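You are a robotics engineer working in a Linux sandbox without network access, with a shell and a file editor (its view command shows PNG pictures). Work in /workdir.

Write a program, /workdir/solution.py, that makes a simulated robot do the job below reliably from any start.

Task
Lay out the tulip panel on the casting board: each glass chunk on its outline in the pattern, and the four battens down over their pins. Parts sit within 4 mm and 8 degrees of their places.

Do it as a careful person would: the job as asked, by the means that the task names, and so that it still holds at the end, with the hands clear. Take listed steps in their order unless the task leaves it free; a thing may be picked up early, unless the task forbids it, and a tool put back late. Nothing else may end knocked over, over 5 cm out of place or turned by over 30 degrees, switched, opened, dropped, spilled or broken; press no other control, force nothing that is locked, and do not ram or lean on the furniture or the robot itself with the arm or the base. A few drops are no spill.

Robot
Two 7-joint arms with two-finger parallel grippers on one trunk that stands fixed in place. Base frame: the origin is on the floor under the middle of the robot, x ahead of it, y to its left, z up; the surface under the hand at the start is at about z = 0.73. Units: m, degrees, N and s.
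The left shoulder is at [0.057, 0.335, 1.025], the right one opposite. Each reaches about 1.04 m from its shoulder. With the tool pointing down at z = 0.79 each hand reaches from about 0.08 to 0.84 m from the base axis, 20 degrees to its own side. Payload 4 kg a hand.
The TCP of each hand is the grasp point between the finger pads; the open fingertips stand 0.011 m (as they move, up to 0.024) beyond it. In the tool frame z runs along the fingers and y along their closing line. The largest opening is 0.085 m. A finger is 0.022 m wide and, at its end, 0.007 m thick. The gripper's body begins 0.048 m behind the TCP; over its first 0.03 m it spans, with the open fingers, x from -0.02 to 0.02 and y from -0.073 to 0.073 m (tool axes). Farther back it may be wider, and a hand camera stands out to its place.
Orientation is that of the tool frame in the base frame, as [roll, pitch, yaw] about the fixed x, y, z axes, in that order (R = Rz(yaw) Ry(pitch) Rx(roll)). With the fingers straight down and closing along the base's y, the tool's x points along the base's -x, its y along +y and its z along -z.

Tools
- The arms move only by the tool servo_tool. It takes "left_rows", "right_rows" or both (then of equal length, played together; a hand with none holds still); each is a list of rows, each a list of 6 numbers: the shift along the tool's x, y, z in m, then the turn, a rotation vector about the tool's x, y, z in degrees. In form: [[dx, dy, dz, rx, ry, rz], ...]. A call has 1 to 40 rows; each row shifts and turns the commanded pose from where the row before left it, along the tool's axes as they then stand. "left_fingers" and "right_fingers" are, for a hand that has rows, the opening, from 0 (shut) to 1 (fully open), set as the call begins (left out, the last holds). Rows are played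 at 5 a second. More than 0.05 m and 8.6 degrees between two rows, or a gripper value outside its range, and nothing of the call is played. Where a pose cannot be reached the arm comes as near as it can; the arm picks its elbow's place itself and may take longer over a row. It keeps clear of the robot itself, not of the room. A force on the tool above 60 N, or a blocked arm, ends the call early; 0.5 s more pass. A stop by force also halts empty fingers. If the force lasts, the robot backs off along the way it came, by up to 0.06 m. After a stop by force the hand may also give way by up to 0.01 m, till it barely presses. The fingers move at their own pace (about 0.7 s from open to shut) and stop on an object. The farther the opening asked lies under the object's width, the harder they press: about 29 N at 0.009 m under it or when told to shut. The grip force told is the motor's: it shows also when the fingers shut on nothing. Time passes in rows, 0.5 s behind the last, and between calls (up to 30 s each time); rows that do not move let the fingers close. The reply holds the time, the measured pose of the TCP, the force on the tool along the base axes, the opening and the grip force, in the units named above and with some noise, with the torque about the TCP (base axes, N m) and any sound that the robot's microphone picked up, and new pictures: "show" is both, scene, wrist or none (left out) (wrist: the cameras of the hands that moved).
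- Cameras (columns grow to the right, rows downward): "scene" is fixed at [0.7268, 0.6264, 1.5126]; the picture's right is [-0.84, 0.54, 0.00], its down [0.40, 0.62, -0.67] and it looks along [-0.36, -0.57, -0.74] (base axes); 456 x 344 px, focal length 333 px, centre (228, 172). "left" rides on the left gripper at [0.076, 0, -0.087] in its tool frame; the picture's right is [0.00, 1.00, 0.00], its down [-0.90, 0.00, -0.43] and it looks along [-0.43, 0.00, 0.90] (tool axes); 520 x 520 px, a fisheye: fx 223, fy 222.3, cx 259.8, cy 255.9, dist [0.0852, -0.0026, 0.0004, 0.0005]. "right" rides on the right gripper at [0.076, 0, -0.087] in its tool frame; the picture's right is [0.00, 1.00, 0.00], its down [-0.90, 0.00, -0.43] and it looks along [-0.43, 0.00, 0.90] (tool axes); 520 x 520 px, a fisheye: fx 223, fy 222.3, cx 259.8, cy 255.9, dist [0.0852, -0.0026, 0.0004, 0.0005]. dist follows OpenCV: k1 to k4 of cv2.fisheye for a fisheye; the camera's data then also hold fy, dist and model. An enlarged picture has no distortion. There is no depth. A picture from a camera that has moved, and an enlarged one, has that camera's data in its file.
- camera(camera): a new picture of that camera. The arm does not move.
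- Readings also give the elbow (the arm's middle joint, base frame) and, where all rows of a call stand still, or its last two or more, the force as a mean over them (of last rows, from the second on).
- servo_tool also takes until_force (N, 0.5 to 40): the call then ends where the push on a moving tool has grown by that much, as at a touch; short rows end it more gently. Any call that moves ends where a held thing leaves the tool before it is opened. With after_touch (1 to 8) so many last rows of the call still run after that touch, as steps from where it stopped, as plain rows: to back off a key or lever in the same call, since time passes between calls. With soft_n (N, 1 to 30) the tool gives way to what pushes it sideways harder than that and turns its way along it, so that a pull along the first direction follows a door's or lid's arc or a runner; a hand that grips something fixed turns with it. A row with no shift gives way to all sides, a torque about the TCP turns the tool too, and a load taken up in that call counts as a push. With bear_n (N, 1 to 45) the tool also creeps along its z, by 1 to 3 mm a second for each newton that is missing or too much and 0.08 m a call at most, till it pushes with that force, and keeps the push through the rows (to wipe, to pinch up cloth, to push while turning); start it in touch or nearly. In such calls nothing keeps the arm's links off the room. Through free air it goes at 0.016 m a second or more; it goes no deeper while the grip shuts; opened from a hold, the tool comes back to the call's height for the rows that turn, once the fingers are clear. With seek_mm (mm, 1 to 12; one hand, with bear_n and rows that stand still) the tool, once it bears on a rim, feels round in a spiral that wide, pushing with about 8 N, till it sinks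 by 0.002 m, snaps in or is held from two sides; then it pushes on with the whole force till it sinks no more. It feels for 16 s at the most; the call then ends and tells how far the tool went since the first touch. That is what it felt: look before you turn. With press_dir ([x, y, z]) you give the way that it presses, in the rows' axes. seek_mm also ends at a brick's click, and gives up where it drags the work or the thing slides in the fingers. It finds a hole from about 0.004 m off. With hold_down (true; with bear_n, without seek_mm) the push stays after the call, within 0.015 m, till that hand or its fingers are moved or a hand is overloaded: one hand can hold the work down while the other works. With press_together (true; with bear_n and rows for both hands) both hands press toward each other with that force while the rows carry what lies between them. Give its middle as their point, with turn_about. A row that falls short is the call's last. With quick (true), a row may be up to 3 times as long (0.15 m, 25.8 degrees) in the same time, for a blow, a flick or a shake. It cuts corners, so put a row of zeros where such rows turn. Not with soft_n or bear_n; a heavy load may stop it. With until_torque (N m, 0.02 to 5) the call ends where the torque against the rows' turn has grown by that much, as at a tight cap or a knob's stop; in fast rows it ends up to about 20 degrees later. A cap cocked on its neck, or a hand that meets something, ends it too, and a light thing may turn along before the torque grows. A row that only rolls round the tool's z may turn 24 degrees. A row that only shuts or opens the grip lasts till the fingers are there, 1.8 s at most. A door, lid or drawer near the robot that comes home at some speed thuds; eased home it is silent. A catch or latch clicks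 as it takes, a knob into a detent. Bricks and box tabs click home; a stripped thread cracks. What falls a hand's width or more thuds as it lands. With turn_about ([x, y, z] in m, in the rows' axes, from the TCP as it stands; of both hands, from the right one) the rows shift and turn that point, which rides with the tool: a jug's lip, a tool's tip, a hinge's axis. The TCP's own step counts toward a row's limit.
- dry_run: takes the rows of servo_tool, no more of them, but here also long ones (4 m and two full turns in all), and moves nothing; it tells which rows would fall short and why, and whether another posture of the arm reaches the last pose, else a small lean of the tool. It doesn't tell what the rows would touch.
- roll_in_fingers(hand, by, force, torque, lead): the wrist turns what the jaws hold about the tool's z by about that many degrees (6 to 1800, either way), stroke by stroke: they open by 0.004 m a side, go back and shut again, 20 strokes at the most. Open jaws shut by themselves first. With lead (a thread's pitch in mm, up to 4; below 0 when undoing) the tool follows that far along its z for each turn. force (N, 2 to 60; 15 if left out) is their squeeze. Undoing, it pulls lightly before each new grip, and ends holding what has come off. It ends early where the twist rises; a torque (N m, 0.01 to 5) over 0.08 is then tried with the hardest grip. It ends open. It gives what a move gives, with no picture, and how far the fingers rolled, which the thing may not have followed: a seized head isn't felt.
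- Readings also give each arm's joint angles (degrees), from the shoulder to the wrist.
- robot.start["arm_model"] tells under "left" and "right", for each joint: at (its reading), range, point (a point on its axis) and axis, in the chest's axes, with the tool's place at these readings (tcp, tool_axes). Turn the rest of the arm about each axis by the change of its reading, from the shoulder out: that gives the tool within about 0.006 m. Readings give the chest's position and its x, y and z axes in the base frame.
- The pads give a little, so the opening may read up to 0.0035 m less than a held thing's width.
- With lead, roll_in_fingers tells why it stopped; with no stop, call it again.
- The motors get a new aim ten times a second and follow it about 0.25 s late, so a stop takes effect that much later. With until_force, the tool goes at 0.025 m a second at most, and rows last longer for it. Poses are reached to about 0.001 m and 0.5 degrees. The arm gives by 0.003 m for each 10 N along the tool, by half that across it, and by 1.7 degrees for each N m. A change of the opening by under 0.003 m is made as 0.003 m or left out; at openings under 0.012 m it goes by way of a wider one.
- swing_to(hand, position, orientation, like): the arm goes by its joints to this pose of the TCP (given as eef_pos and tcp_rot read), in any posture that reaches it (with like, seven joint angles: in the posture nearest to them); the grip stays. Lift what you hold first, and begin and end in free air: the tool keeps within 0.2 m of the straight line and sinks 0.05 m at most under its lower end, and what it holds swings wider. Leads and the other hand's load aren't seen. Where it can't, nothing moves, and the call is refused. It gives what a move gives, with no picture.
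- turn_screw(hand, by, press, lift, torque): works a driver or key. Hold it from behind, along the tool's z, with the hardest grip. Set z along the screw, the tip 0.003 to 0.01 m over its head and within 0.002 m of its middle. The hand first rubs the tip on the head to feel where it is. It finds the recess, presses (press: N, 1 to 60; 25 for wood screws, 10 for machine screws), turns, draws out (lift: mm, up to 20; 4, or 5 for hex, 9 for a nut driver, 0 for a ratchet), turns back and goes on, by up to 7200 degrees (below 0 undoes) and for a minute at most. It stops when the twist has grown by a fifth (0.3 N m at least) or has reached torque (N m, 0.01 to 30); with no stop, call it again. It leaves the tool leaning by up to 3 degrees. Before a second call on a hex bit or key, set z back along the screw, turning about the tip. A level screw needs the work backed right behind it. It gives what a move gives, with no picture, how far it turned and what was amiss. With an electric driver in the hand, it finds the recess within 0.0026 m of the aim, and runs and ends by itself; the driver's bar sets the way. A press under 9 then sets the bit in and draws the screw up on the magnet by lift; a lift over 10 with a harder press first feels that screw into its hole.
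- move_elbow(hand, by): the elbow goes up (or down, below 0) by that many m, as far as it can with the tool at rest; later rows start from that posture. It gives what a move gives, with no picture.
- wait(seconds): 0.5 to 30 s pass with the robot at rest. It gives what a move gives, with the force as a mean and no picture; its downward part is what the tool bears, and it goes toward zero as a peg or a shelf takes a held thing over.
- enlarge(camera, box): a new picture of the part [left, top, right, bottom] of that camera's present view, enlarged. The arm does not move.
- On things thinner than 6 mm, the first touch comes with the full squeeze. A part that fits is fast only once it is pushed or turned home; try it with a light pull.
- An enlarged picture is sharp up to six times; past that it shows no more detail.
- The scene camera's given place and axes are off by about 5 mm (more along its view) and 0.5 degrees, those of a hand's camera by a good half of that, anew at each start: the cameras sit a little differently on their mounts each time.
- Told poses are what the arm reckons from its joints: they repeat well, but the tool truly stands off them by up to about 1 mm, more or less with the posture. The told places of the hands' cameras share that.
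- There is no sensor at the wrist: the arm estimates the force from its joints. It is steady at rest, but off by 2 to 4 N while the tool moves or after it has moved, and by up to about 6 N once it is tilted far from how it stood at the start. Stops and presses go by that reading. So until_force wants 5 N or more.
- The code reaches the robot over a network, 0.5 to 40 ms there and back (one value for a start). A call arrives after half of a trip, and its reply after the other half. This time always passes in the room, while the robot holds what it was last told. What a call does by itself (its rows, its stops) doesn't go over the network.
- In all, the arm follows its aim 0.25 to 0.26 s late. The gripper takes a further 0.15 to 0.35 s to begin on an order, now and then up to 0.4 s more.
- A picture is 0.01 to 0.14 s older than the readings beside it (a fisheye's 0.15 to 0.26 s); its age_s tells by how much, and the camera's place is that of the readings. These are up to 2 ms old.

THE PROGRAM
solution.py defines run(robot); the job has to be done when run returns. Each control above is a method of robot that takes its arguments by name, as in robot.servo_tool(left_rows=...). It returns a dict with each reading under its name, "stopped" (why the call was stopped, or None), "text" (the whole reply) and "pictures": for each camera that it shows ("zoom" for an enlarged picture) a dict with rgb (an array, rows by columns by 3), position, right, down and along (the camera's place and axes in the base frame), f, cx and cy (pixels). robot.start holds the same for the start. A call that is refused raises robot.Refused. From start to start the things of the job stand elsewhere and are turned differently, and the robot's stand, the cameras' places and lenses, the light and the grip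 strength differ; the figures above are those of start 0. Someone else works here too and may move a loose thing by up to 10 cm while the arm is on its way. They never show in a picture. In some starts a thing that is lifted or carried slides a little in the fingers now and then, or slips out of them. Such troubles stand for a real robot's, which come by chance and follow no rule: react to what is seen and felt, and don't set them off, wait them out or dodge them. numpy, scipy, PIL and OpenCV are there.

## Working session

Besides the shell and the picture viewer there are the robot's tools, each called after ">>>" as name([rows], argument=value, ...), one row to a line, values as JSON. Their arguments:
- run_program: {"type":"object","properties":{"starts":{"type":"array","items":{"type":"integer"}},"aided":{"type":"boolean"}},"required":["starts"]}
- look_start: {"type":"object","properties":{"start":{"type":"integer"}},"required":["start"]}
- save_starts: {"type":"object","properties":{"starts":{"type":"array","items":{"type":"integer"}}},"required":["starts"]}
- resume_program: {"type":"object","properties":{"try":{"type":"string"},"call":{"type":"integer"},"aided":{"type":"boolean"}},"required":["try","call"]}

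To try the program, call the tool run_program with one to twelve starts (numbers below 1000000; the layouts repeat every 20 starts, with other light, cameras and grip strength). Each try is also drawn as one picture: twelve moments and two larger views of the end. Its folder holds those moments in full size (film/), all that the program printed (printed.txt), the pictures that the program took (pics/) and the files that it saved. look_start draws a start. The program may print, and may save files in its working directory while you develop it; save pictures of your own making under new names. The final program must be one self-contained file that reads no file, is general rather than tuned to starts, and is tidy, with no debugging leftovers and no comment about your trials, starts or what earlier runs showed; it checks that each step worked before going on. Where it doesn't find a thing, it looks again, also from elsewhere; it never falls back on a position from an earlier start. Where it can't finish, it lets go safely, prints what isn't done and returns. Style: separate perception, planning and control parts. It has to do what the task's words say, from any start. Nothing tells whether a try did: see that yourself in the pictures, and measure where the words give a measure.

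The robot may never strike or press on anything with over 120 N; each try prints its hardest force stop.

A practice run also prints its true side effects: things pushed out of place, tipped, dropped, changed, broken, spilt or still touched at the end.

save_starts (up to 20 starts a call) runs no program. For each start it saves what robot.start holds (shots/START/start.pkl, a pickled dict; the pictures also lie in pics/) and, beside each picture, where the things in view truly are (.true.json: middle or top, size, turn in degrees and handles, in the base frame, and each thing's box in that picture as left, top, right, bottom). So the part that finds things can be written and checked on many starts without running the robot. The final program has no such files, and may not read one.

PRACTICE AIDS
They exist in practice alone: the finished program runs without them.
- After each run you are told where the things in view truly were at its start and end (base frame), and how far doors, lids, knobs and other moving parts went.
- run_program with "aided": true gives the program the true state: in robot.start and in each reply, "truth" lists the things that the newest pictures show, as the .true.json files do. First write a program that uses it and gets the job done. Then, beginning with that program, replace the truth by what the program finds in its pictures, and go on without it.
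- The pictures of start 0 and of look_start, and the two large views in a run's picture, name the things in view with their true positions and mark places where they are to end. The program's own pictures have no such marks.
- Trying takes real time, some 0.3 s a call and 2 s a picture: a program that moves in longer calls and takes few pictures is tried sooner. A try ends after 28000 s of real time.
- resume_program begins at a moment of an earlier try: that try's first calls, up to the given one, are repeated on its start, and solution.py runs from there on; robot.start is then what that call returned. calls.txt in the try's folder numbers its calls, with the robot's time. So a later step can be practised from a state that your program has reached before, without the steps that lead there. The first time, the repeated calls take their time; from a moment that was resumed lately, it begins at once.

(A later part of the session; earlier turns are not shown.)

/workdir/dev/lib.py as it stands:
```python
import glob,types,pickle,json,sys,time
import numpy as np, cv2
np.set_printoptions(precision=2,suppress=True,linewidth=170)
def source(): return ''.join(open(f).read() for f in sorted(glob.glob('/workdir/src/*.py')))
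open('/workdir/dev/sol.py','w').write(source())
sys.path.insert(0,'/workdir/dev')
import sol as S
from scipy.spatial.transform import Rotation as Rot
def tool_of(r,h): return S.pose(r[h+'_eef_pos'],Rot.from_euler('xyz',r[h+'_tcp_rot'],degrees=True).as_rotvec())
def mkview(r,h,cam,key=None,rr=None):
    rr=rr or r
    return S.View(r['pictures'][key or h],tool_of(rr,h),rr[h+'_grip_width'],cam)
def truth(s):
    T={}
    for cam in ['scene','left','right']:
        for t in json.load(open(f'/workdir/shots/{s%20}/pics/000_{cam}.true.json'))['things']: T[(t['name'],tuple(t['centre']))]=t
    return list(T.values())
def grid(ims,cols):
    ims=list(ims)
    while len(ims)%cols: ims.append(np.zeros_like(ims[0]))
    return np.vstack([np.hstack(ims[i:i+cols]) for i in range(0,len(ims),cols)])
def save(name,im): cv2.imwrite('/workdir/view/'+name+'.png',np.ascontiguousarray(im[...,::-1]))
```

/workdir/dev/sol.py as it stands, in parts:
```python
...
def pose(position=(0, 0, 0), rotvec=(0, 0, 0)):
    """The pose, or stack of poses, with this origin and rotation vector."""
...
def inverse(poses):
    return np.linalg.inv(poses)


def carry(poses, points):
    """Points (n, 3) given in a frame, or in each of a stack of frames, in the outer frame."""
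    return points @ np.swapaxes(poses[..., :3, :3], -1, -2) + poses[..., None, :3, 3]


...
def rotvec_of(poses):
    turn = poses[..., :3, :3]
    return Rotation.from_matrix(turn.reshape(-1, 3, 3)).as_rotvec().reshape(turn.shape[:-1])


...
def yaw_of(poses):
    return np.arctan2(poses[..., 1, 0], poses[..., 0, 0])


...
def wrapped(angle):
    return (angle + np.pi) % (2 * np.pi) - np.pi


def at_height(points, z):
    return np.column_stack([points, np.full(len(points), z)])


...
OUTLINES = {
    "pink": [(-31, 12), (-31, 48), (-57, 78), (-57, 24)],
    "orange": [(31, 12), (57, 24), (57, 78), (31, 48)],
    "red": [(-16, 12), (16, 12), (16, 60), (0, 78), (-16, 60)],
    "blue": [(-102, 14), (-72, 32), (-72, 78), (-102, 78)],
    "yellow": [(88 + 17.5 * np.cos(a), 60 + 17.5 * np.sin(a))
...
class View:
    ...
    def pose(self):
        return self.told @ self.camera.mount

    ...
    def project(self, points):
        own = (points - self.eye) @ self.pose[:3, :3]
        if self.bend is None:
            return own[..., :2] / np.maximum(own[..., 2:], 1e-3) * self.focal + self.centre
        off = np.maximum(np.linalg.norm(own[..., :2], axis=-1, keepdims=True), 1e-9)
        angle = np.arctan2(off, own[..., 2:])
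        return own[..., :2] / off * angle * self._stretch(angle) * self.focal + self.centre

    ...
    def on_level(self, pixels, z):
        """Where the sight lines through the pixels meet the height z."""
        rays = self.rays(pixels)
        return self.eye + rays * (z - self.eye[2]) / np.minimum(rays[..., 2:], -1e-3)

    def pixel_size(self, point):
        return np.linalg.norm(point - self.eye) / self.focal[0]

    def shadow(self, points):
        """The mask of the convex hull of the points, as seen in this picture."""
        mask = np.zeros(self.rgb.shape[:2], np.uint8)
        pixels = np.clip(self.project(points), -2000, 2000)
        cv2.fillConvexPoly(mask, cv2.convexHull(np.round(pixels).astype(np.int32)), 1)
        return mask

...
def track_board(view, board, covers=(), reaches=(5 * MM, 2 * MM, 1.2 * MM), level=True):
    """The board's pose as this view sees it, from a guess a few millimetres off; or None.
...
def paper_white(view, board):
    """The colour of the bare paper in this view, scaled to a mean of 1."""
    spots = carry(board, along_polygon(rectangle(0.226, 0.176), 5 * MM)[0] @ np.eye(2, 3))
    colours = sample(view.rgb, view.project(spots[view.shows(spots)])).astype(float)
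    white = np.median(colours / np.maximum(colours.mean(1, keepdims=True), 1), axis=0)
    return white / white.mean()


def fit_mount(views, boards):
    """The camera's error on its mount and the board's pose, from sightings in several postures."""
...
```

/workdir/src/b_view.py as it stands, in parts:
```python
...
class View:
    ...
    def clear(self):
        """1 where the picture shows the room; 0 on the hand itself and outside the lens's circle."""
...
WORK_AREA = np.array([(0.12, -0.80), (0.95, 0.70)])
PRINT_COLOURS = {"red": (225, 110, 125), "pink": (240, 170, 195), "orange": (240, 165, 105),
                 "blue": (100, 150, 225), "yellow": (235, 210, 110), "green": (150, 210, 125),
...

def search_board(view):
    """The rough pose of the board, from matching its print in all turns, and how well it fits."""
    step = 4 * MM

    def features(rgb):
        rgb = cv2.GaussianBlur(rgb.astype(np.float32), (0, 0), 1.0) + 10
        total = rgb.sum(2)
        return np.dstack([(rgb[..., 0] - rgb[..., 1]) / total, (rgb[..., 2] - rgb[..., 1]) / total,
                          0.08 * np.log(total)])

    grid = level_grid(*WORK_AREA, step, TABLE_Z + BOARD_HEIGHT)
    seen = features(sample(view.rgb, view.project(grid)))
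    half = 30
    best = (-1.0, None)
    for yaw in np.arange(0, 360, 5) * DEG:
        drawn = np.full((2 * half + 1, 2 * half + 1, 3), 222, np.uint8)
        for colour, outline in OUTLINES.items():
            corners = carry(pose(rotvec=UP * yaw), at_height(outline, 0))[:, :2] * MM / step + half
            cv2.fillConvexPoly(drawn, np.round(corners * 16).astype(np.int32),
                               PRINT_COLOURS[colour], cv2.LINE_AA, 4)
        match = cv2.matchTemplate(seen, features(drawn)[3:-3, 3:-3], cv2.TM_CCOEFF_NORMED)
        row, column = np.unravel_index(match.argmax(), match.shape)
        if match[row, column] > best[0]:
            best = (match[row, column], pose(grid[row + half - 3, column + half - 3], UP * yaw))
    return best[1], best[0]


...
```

View /workdir/view/a.png

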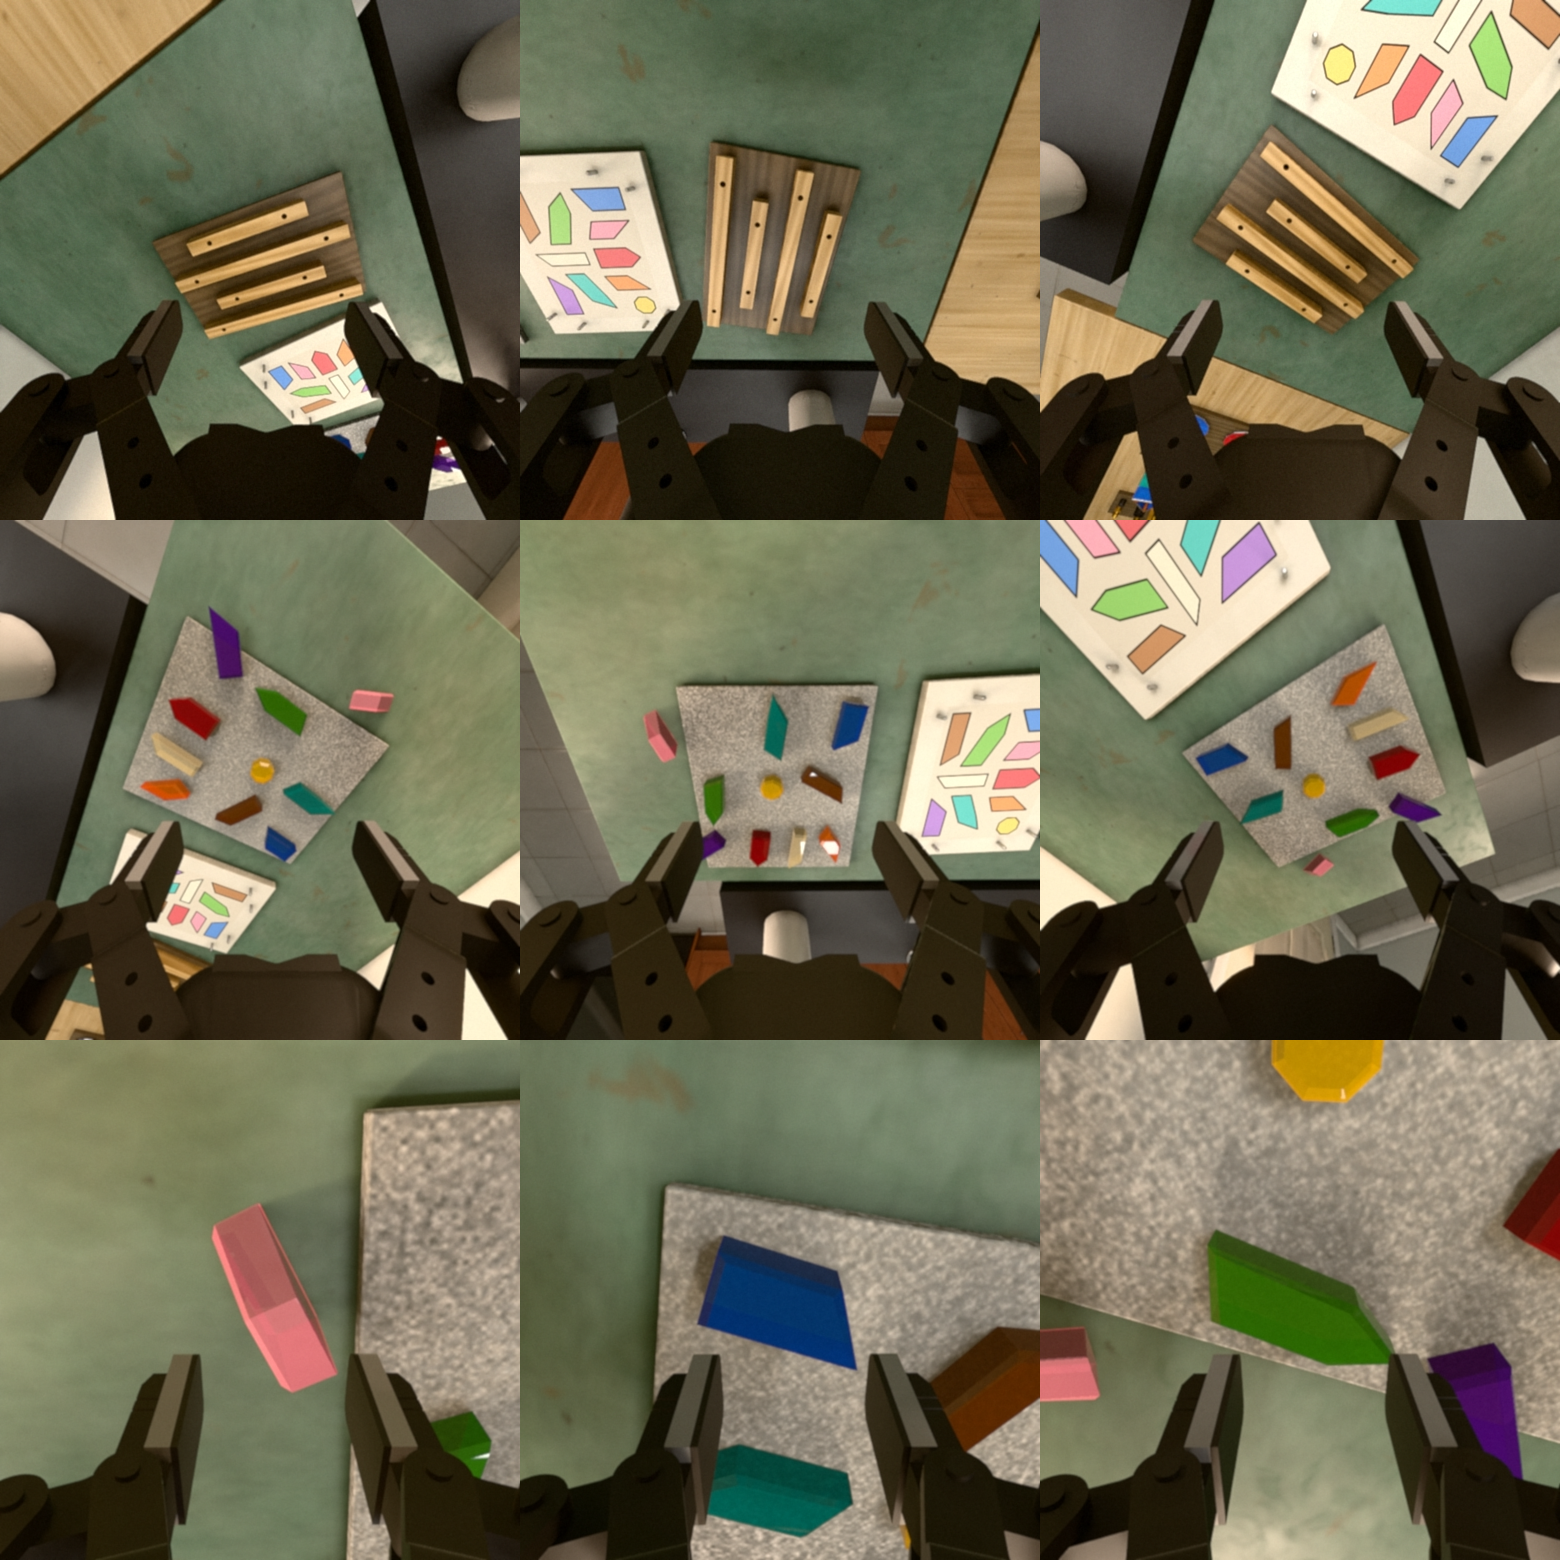

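```bash
cd /workdir; cat >> dev/lib.py <<'E'
KIND={k.colour+' glass chunk':k for k in S.CHUNKS}; KIND.update({k.name:k for k in S.BATTENS})
def true_pose(t):
    k=KIND[t['name']]; o=k.solid.outline; mid=(o.min(0)+o.max(0))/2
    return S.pose(t['centre'],[0,0,np.radians(t['yaw'])])@S.pose([-mid[0],-mid[1],0])
def true_board(T):
    t=[t for t in T if t['name']=='casting board'][0]
    return S.pose([*t['centre'][:2],0.748],[0,0,np.radians(t['yaw'])])
def load(run):
    L=pickle.load(open(run+'/views.pkl','rb'))
    for t,h,v in L: v.cache={}
    return L,truth(int(run.split('start')[-1]))
SURV=sorted(glob.glob('/workdir/runs/00[89]_start*'))
def draw(im,v,solid,P,col=(255,255,255),k=1):
    for a,b,_,_ in solid.edges:
        p=v.project(S.carry(P,np.linspace(solid.corners[a],solid.corners[b],6)))
        cv2.polylines(im,[np.round((p+0.5)*k*16-8).astype(np.int32)],False,col,1,cv2.LINE_AA,4)
E
cat > dev/t_cal.py <<'E'
from lib import *
CAL={}
for run in SURV:
    L,T=load(run); B=true_board(T)
    for h in S.HANDS:
        V=[v for t,hh,v in L if hh==h and t=='board']; cam=V[0].camera
        t0=time.time()
        Bs=[S.track_board(v,B,level=False,reaches=(0.008,0.004,0.002,0.0012)) for v in V]
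        ok=[b is not None for b in Bs]; V=[v for v,o in zip(V,ok) if o]; Bs=[b for b in Bs if b is not None]
        m,b=S.fit_mount(V,Bs); cam.mount=m; cam.white=np.median([S.paper_white(v,b) for v in V],0)
        sc=np.array([np.r_[(x[:3,3]-b[:3,3])*1000,np.degrees(S.rotvec_of(S.inverse(b)@x))] for x in [S.track_board(v,b) for v in V]]).std(0)
        print(run[-2:],h[0],sum(ok),m[:3,3]*1000,np.degrees(S.rotvec_of(m)),(b[:3,3]-B[:3,3])*1000,np.degrees(S.wrapped(S.yaw_of(b)-S.yaw_of(B))).round(2),sc,cam.white,round(time.time()-t0,1))
        CAL[run,h]=(cam.mount,cam.white,b)
pickle.dump(CAL,open('/workdir/dev/cal.pkl','wb'))
E
python dev/t_cal.py
```

```text
t0 l 4 [ 0.34 -3.13  1.62] [-0.25 -0.04 -0.12] [-1.75 -0.33  0.14] 0.37 [0.09 0.08 0.08 0.01 0.03 0.06] [1.06 1.   0.94] 0.9
t0 r 4 [0.57 1.99 1.76] [-0.27 -0.09  0.01] [-0.44  0.36  0.04] -0.08 [0.17 0.1  0.36 0.08 0.07 0.01] [1.03 1.01 0.96] 0.7
t3 l 4 [-3.84 -0.48  2.86] [-0.05 -0.03  0.08] [-0.3   0.71  0.14] 0.0 [0.19 0.15 0.15 0.04 0.04 0.09] [1.09 1.02 0.89] 0.8
t3 r 4 [-1.14 -2.38 -0.78] [-0.27 -0.24 -0.15] [ 0.51 -0.76  0.01] -0.64 [0.24 0.46 0.52 0.09 0.06 0.08] [1.09 1.02 0.89] 0.8
22 l 4 [-1.25  1.44 -0.78] [-0.08  0.06 -0.03] [ 1.28 -0.36 -0.07] 0.15 [0.2  0.3  0.57 0.04 0.05 0.09] [1. 1. 1.] 0.6
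22 r 4 [ 0.51 -1.24 -1.36] [-0.28 -0.08  0.11] [-1.19 -0.23 -0.03] 0.34 [0.19 0.16 0.32 0.01 0.01 0.19] [1.02 1.01 0.97] 0.7
24 l 4 [-1.29 -1.14  0.22] [-0.27  0.36 -0.07] [-0.11 -0.92  0.04] -0.42 [0.28 0.18 0.33 0.03 0.04 0.1 ] [1.09 1.01 0.9 ] 0.7
24 r 4 [ 1.16 -0.58 -3.04] [-0.24 -0.25  0.12] [-0.03  0.94 -0.12] -0.33 [0.2  0.25 0.22 0.01 0.04 0.12] [1.06 1.01 0.93] 0.8
25 l 4 [-0.16 -0.09  0.16] [-0.46 -0.12 -0.09] [0.28 0.39 0.  ] -0.46 [0.12 0.18 0.12 0.04 0.02 0.05] [1.07 1.   0.93] 0.7
25 r 4 [ 0.61 -0.82 -2.25] [-0.17  0.37  0.26] [-0.4  -0.13 -0.11] -0.46 [0.17 0.28 0.05 0.03 0.05 0.03] [1.03 1.01 0.96] 0.7
30 l 4 [ 1.16 -3.08 -2.95] [ 0.11 -0.18 -0.21] [ 0.61 -1.08 -0.07] 0.18 [0.23 0.3  0.43 0.04 0.04 0.04] [0.99 1.01 1.01] 0.7
30 r 4 [-1.54 -0.15  3.63] [-0.26  0.1  -0.17] [ 0.28 -0.46  0.16] 0.27 [0.4  0.19 0.11 0.04 0.03 0.12] [1.02 0.99 1.  ] 0.7
31 l 4 [0.46 0.51 1.86] [0.13 0.11 0.13] [-0.48  1.07  0.07] -0.08 [0.12 0.16 0.2  0.03 0.04 0.05] [1.03 1.   0.97] 0.9
31 r 4 [ 1.78  1.65 -5.28] [-0.17  0.3   0.2 ] [ 0.31 -0.32 -0.24] -0.18 [0.11 0.23 0.6  0.09 0.06 0.14] [0.99 1.   1.01] 1.1
33 l 3 [1.37 2.24 3.94] [-0.07  0.13  0.07] [ 0.85 -0.63  0.11] 0.25 [0.13 0.05 0.17 0.03 0.02 0.  ] [0.98 1.02 1.01] 0.8
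33 r 4 [ 1.04 -2.95 -0.48] [-0.14 -0.26 -0.2 ] [-0.2  -0.22  0.04] 0.35 [0.11 0.02 0.19 0.07 0.08 0.09] [1.07 1.   0.94] 1.1
35 l 4 [-1.2   3.45 -3.42] [-0.4   0.11  0.07] [ 0.2   1.08 -0.21] 0.11 [0.21 0.29 0.28 0.06 0.03 0.07] [1.04 1.   0.96] 1.0
35 r 4 [-0.43 -0.17  5.44] [-0.08 -0.21 -0.41] [ 0.61 -0.11  0.2 ] 0.1 [0.25 0.32 0.25 0.07 0.04 0.01] [1.05 1.02 0.94] 1.0
37 l 4 [-2.48  1.18 -0.33] [-0.25  0.22  0.2 ] [-0.15  0.73 -0.04] 0.35 [0.24 0.31 0.65 0.02 0.05 0.1 ] [1.02 1.01 0.97] 0.9
37 r 4 [-1.47 -1.63 -0.11] [ 0.33 -0.19  0.42] [ 0.09 -1.22  0.04] 0.04 [0.15 0.28 0.2  0.02 0.04 0.05] [1.03 1.01 0.96] 1.0
```

```bash
cd /workdir; cat >> dev/lib.py <<'E'
def loadcal(run):
    L,T=load(run); C=pickle.load(open('/workdir/dev/cal.pkl','rb'))
    for t,h,v in L: v.camera.mount,v.camera.white,_=C[run,h]
    return L,T,{h:C[run,h][2] for h in S.HANDS}
E
cat > dev/t_col.py <<'E'
from lib import *
from collections import defaultdict
D=defaultdict(list); rng=np.random.default_rng(0)
for run in SURV:
    L,T,B=loadcal(run)
    for tag,h,v in L:
        if tag.endswith('raw'): continue
        im=cv2.GaussianBlur(v.rgb.astype(np.float32),(0,0),0.8)/v.camera.white; used=np.zeros((520,520),np.uint8)
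        def add(n,m,k=150):
            p=im[(m>0)&(v.clear>0)]
            if len(p)>20: D[n].append(p[rng.integers(len(p),size=k)])
        for t in T:
            if t['name'] in KIND:
                k=KIND[t['name']]; P=true_pose(t)
                if np.linalg.norm(P[:3,3]-v.eye)>0.5 or (P[:3,3]-v.eye)@v.pose[:3,2]<0.1: continue
                m=v.shadow(S.carry(P,k.solid.corners)); used|=cv2.dilate(m,np.ones((21,21)))
                e=2*int(0.002/v.pixel_size(P[:3,3]))+3
                if t['tilt']==0 and tag!='board': add(k.colour,cv2.erode(m,np.ones((e,e))))
        u=np.dstack(np.meshgrid(np.arange(520.),np.arange(520.))); X=v.on_level(u,0.74)
        f=[t for t in T if t['name']=='felt board'][0]; F=S.pose(f['centre'],[0,0,np.radians(f['yaw'])])
        lf=np.abs(S.carry(S.inverse(F),X.reshape(-1,3))).reshape(520,520,3); lb=np.abs(S.carry(S.inverse(B[h]),X.reshape(-1,3))).reshape(520,520,3)
        add('felt',(lf[...,0]<0.12)&(lf[...,1]<0.15)&(used==0))
        out=((lf[...,0]>0.14)|(lf[...,1]>0.17))&((lb[...,0]>0.16)|(lb[...,1]>0.135))&(X[...,0]>0.33)&(X[...,0]<0.75)&(X[...,1]<0.45)&(X[...,1]>B[h][1,3])
        add('table',out&(used==0))
        bt=np.mean([t['centre'] for t in T if t['name']=='long batten'],0)
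        add('tray',(abs(X[...,0]-bt[0])<0.1)&(X[...,1]<bt[1]+0.04)&(X[...,1]>bt[1]-0.09)&(used==0))
        if tag=='board':
            for c,o in S.OUTLINES.items(): add('p_'+c,cv2.erode(v.shadow(S.carry(B[h],S.at_height(np.array(o)/1000,0))),np.ones((9,9))),60)
            lb=np.abs(S.carry(S.inverse(B[h]),v.on_level(u,0.748).reshape(-1,3))).reshape(520,520,3)
            add('paper',(lb[...,0]<0.135)&(lb[...,1]<0.115)&(lb[...,1]>0.083))
D={k:np.vstack(v) for k,v in D.items()}; pickle.dump(D,open('/workdir/dev/col.pkl','wb'))
im=np.full((900,1400,3),255,np.uint8)
for n,p in D.items():
    hsv=cv2.cvtColor((p/255).astype(np.float32)[None],cv2.COLOR_RGB2HSV)[0]
    h0=np.degrees(np.angle(np.exp(1j*np.radians(hsv[:,0])).mean())); hh=(hsv[:,0]-h0+180)%360-180+h0
    q=lambda x:np.percentile(x,[5,25,50,75,95])
    print(f'{n:9s}',np.median(p,0).round(),'H',q(hh).round(),'S',q(hsv[:,1]),'V',q(hsv[:,2]))
E
python dev/t_col.py
```

```text
felt      [135. 136. 140.] H [-147. -139. -133. -126.  -36.] S [0.01 0.03 0.04 0.04 0.06] V [0.39 0.48 0.55 0.62 0.71]
table     [73. 93. 82.] H [117. 142. 152. 157. 163.] S [0.14 0.18 0.22 0.25 0.32] V [0.23 0.3  0.36 0.43 0.53]
p_pink    [218. 154. 184.] H [-33. -29. -29. -28. -27.] S [0.26 0.29 0.3  0.31 0.32] V [0.71 0.8  0.86 0.91 0.98]
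p_orange  [223. 152.  97.] H [25. 26. 27. 27. 30.] S [0.47 0.53 0.57 0.6  0.64] V [0.72 0.8  0.87 0.92 0.98]
p_red     [193.  98. 113.] H [-10.  -9.  -9.  -8.  -7.] S [0.46 0.48 0.5  0.51 0.54] V [0.62 0.7  0.76 0.81 0.9 ]
p_blue    [ 89. 135. 210.] H [-144. -143. -143. -142. -141.] S [0.53 0.56 0.58 0.6  0.64] V [0.66 0.75 0.82 0.89 0.97]
p_yellow  [224. 203. 107.] H [49. 49. 50. 50. 59.] S [0.39 0.48 0.53 0.58 0.62] V [0.68 0.78 0.88 0.93 1.  ]
p_cream   [228. 225. 219.] H [ 34.  41.  43.  47. 143.] S [0.02 0.03 0.04 0.05 0.05] V [0.75 0.83 0.89 0.94 0.99]
p_green   [127. 182. 113.] H [101. 106. 108. 109. 110.] S [0.34 0.36 0.38 0.41 0.46] V [0.53 0.66 0.71 0.79 0.89]
p_teal    [ 90. 186. 195.] H [-176. -175. -175. -175. -174.] S [0.5  0.52 0.54 0.57 0.65] V [0.54 0.67 0.76 0.83 0.9 ]
p_brown   [164. 127. 102.] H [22. 23. 24. 26. 27.] S [0.32 0.34 0.37 0.44 0.48] V [0.47 0.59 0.64 0.73 0.82]
p_purple  [160. 128. 212.] H [-99. -98. -97. -97. -96.] S [0.36 0.38 0.39 0.42 0.46] V [0.57 0.71 0.83 0.9  0.99]
paper     [190. 190. 190.] H [-328. -287. -154. -127.  -13.] S [0.   0.01 0.01 0.02 0.03] V [0.54 0.66 0.75 0.84 0.94]
tray      [78. 64. 48.] H [13. 25. 31. 34. 38.] S [0.09 0.2  0.39 0.53 0.73] V [0.18 0.24 0.31 0.37 0.48]
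wood      [164. 136.  96.] H [32. 34. 35. 37. 39.] S [0.3  0.35 0.42 0.54 0.92] V [0.21 0.48 0.64 0.73 0.83]
red       [87.  3.  9.] H [-7. -5. -4. -2.  2.] S [0.64 0.93 0.97 0.98 0.99] V [0.23 0.3  0.34 0.4  0.47]
orange    [129.  61.   4.] H [ 2. 24. 27. 28. 29.] S [0.18 0.88 0.97 0.99 1.  ] V [0.34 0.45 0.51 0.6  0.79]
cream     [129. 120.  98.] H [40. 42. 43. 44. 46.] S [0.09 0.21 0.23 0.25 0.3 ] V [0.33 0.44 0.51 0.59 0.77]
green     [30. 75.  5.] H [ 93.  97. 100. 102. 106.] S [0.62 0.88 0.94 0.97 0.99] V [0.19 0.25 0.29 0.35 0.4 ]
teal      [ 4. 72. 72.] H [176. 178. 179. 180. 182.] S [0.57 0.89 0.94 0.97 0.99] V [0.18 0.25 0.28 0.33 0.39]
yellow    [136. 110.   6.] H [44. 46. 47. 48. 49.] S [0.58 0.86 0.96 0.99 1.  ] V [0.37 0.48 0.53 0.62 0.74]
blue      [ 7. 41. 98.] H [-145. -144. -143. -141. -138.] S [0.62 0.88 0.93 0.96 0.99] V [0.27 0.34 0.38 0.45 0.52]
brown     [64. 33.  4.] H [17. 27. 29. 30. 31.] S [0.29 0.87 0.94 0.97 0.99] V [0.17 0.23 0.25 0.29 0.36]
purple    [44.  7. 80.] H [-95. -92. -90. -89. -84.] S [0.66 0.86 0.91 0.94 0.97] V [0.18 0.26 0.31 0.4  0.46]
pink      [130.  72.  92.] H [-25. -23. -21. -15. -11.] S [0.35 0.42 0.45 0.5  0.56] V [0.33 0.44 0.51 0.69 0.85]
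```

```bash
cd /workdir; python - <<'E'
import sys; sys.path.insert(0,'dev')
from lib import *
ims=[]
for r in ('22','24','25','30','33','37'):
    L,T,B=loadcal('/workdir/runs/009_start'+r)
    ims.append([v.rgb for t,h,v in L if t.startswith('close:') and h=='right' and not t.endswith('raw')][0][:400])
    print(r,[(t['tilt'],t['foot_top_z']) for t in T if 'batten' in t['name'] and t['tilt']])
save('a',grid(ims,3))
E
```

```text
22 [(13, [0.73, 0.77])]
24 [(90, [0.73, 0.75])]
25 [(13, [0.73, 0.769])]
30 [(12, [0.73, 0.768])]
33 [(90, [0.73, 0.75])]
37 [(9, [0.73, 0.77])]
```

View /workdir/view/a.png

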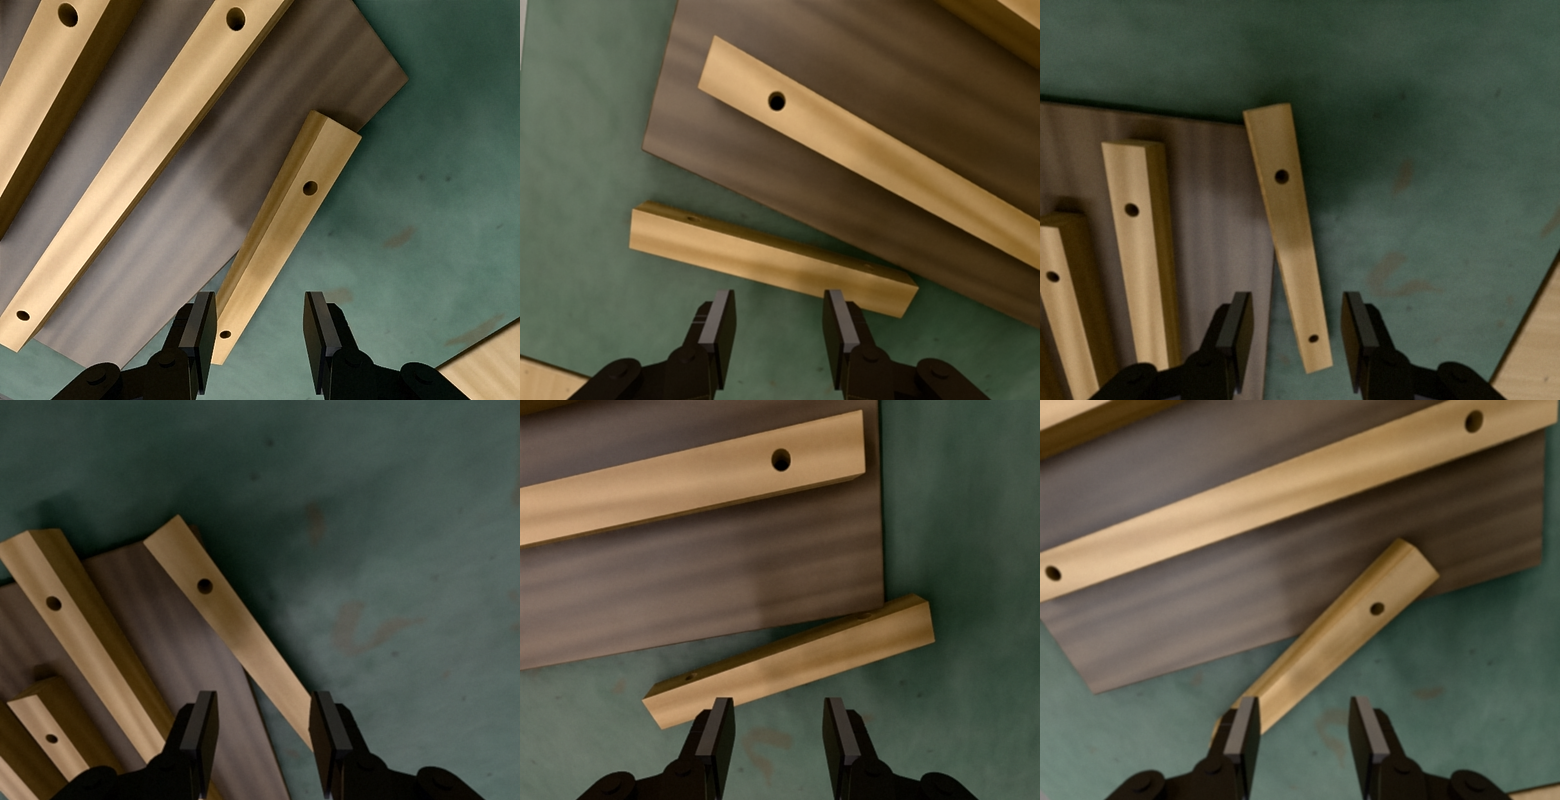

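```bash
cd /workdir; cat > src/c_parts.py <<'E'


# ---- What things are made of ----------------------------------------------------------

# Each material's hue (degrees), saturation and brightness, each with its spread; the spread of
# the brightness is a factor. A material may look more than one way.
GLASS_HUES = {"red": -4, "orange": 27, "brown": 29, "yellow": 47, "green": 100, "teal": 179,
              "blue": -143, "purple": -90}
GLASS_BRIGHTNESS = {"orange": 0.5, "yellow": 0.5, "brown": 0.24}
PRINT_COLOURS = {"red": (193, 98, 113), "pink": (218, 154, 184), "orange": (223, 152, 97),
                 "blue": (89, 135, 210), "yellow": (224, 203, 107), "green": (127, 182, 113),
                 "teal": (90, 186, 195), "cream": (228, 225, 219), "brown": (164, 127, 102),
                 "purple": (160, 128, 212)}


def to_hsv(rgb):
    """Hue in degrees, and saturation and brightness from 0 to 1."""
    flat = np.asarray(rgb, np.float32).reshape(1, -1, 3) / 255
    return cv2.cvtColor(flat, cv2.COLOR_RGB2HSV).reshape(np.shape(rgb))


MATERIALS = [
    *((colour, hue, 3.5, saturation, spread, GLASS_BRIGHTNESS.get(colour, 0.31), 1.35)
      for colour, hue in GLASS_HUES.items() for saturation, spread in ((0.94, 0.07), (0.72, 0.14))),
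    ("pink", -19, 6, 0.46, 0.08, 0.52, 1.4),
    ("cream", 43, 4, 0.25, 0.07, 0.52, 1.4),
    ("wood", 35, 2.5, 0.42, 0.10, 0.64, 1.3),
    ("wood", 37, 2.5, 0.78, 0.15, 0.28, 1.5),
    *(("print", hue, 3, saturation, 0.06, brightness, 1.18)
      for hue, saturation, brightness in to_hsv(list(PRINT_COLOURS.values()))),
    ("grey", 0, 90, 0.01, 0.035, 0.6, 1.6),
    ("table", 148, 20, 0.23, 0.09, 0.35, 1.5),
    ("tray", 22, 14, 0.28, 0.16, 0.3, 1.4),
]


def material_maps(view):
    """For each material, how likely each pixel is to show it."""
    if "materials" not in view.cache:
        rgb = cv2.GaussianBlur(view.rgb / view.camera.white, (0, 0), 0.7)
        hue, saturation, brightness = np.moveaxis(to_hsv(rgb), -1, 0)
        a, b = cv2.polarToCart(saturation, hue, angleInDegrees=True)
        noise = (0.012 + 0.005 / (brightness + 0.02)) ** 2
        level = np.log(brightness + 0.01)
        odds = {"other": np.full_like(a, 0.15)}
        for name, *numbers in MATERIALS:
            own_hue, hue_spread, own_saturation, spread, own_level, factor = np.float32(numbers)
            cos, sin = np.cos(np.radians(own_hue)), np.sin(np.radians(own_hue))
            along = noise + spread ** 2
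            across = noise + (own_saturation * np.radians(hue_spread)) ** 2 + (name == "grey") * 1e-3
            miss = ((a * cos + b * sin - own_saturation) ** 2 / along
                    + (b * cos - a * sin) ** 2 / across
                    + ((level - np.log(own_level)) / np.log(factor)) ** 2)
            density = (1 + miss / 8) ** -5.5 / np.sqrt(along * across) / np.log(factor)
            odds[name] = odds.get(name, 0) + density
        total = sum(odds.values())
        view.cache["materials"] = {name: (value / total).astype(np.float32)
                                   for name, value in odds.items()}
    return view.cache["materials"]
E
python - <<'E'
s=open('/workdir/src/b_view.py').read()
a=s.index('PRINT_COLOURS = {'); b=s.index('def search_board')
s=s[:a]+'\n\n'+s[b:]
open('/workdir/src/b_view.py','w').write(s)
E
cat >> dev/lib.py <<'E'
PAL={'red':(255,0,0),'orange':(255,140,0),'brown':(120,60,0),'yellow':(255,255,0),'green':(0,220,0),'teal':(0,220,220),'blue':(0,60,255),'purple':(160,0,255),'pink':(255,140,200),'cream':(255,255,255),'wood':(200,170,110),'print':(70,70,70),'other':(0,0,90)}
def matim(v):
    M=S.material_maps(v); return (sum(M[k][...,None]*np.array(c) for k,c in PAL.items())*(0.3+0.7*v.clear[...,None])).astype(np.uint8)
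E
python - <<'E'
import sys; sys.path.insert(0,'dev')
from lib import *
ims=[]
for r,tag,hh,k in (('24','survey','left',1),('30','close','left',0),('33','close','right',0),('25','close','right',0),('22','survey','right',1),('35','close','left',2)):
    L,T,B=loadcal('/workdir/runs/009_start'+r)
    v=[v for t,h,v in L if t.startswith(tag) and h==hh and not t.endswith('raw')][k]
    t=time.time(); m=matim(v); print(time.time()-t)
    ims+=[v.rgb[:390],m[:390]]
save('a',cv2.resize(grid(ims,4),None,fx=0.85,fy=0.85,interpolation=cv2.INTER_AREA))
E
```

```text
0.42865824699401855
0.3081018924713135
0.2540884017944336
0.27046799659729004
0.3596162796020508
0.307506799697876
```

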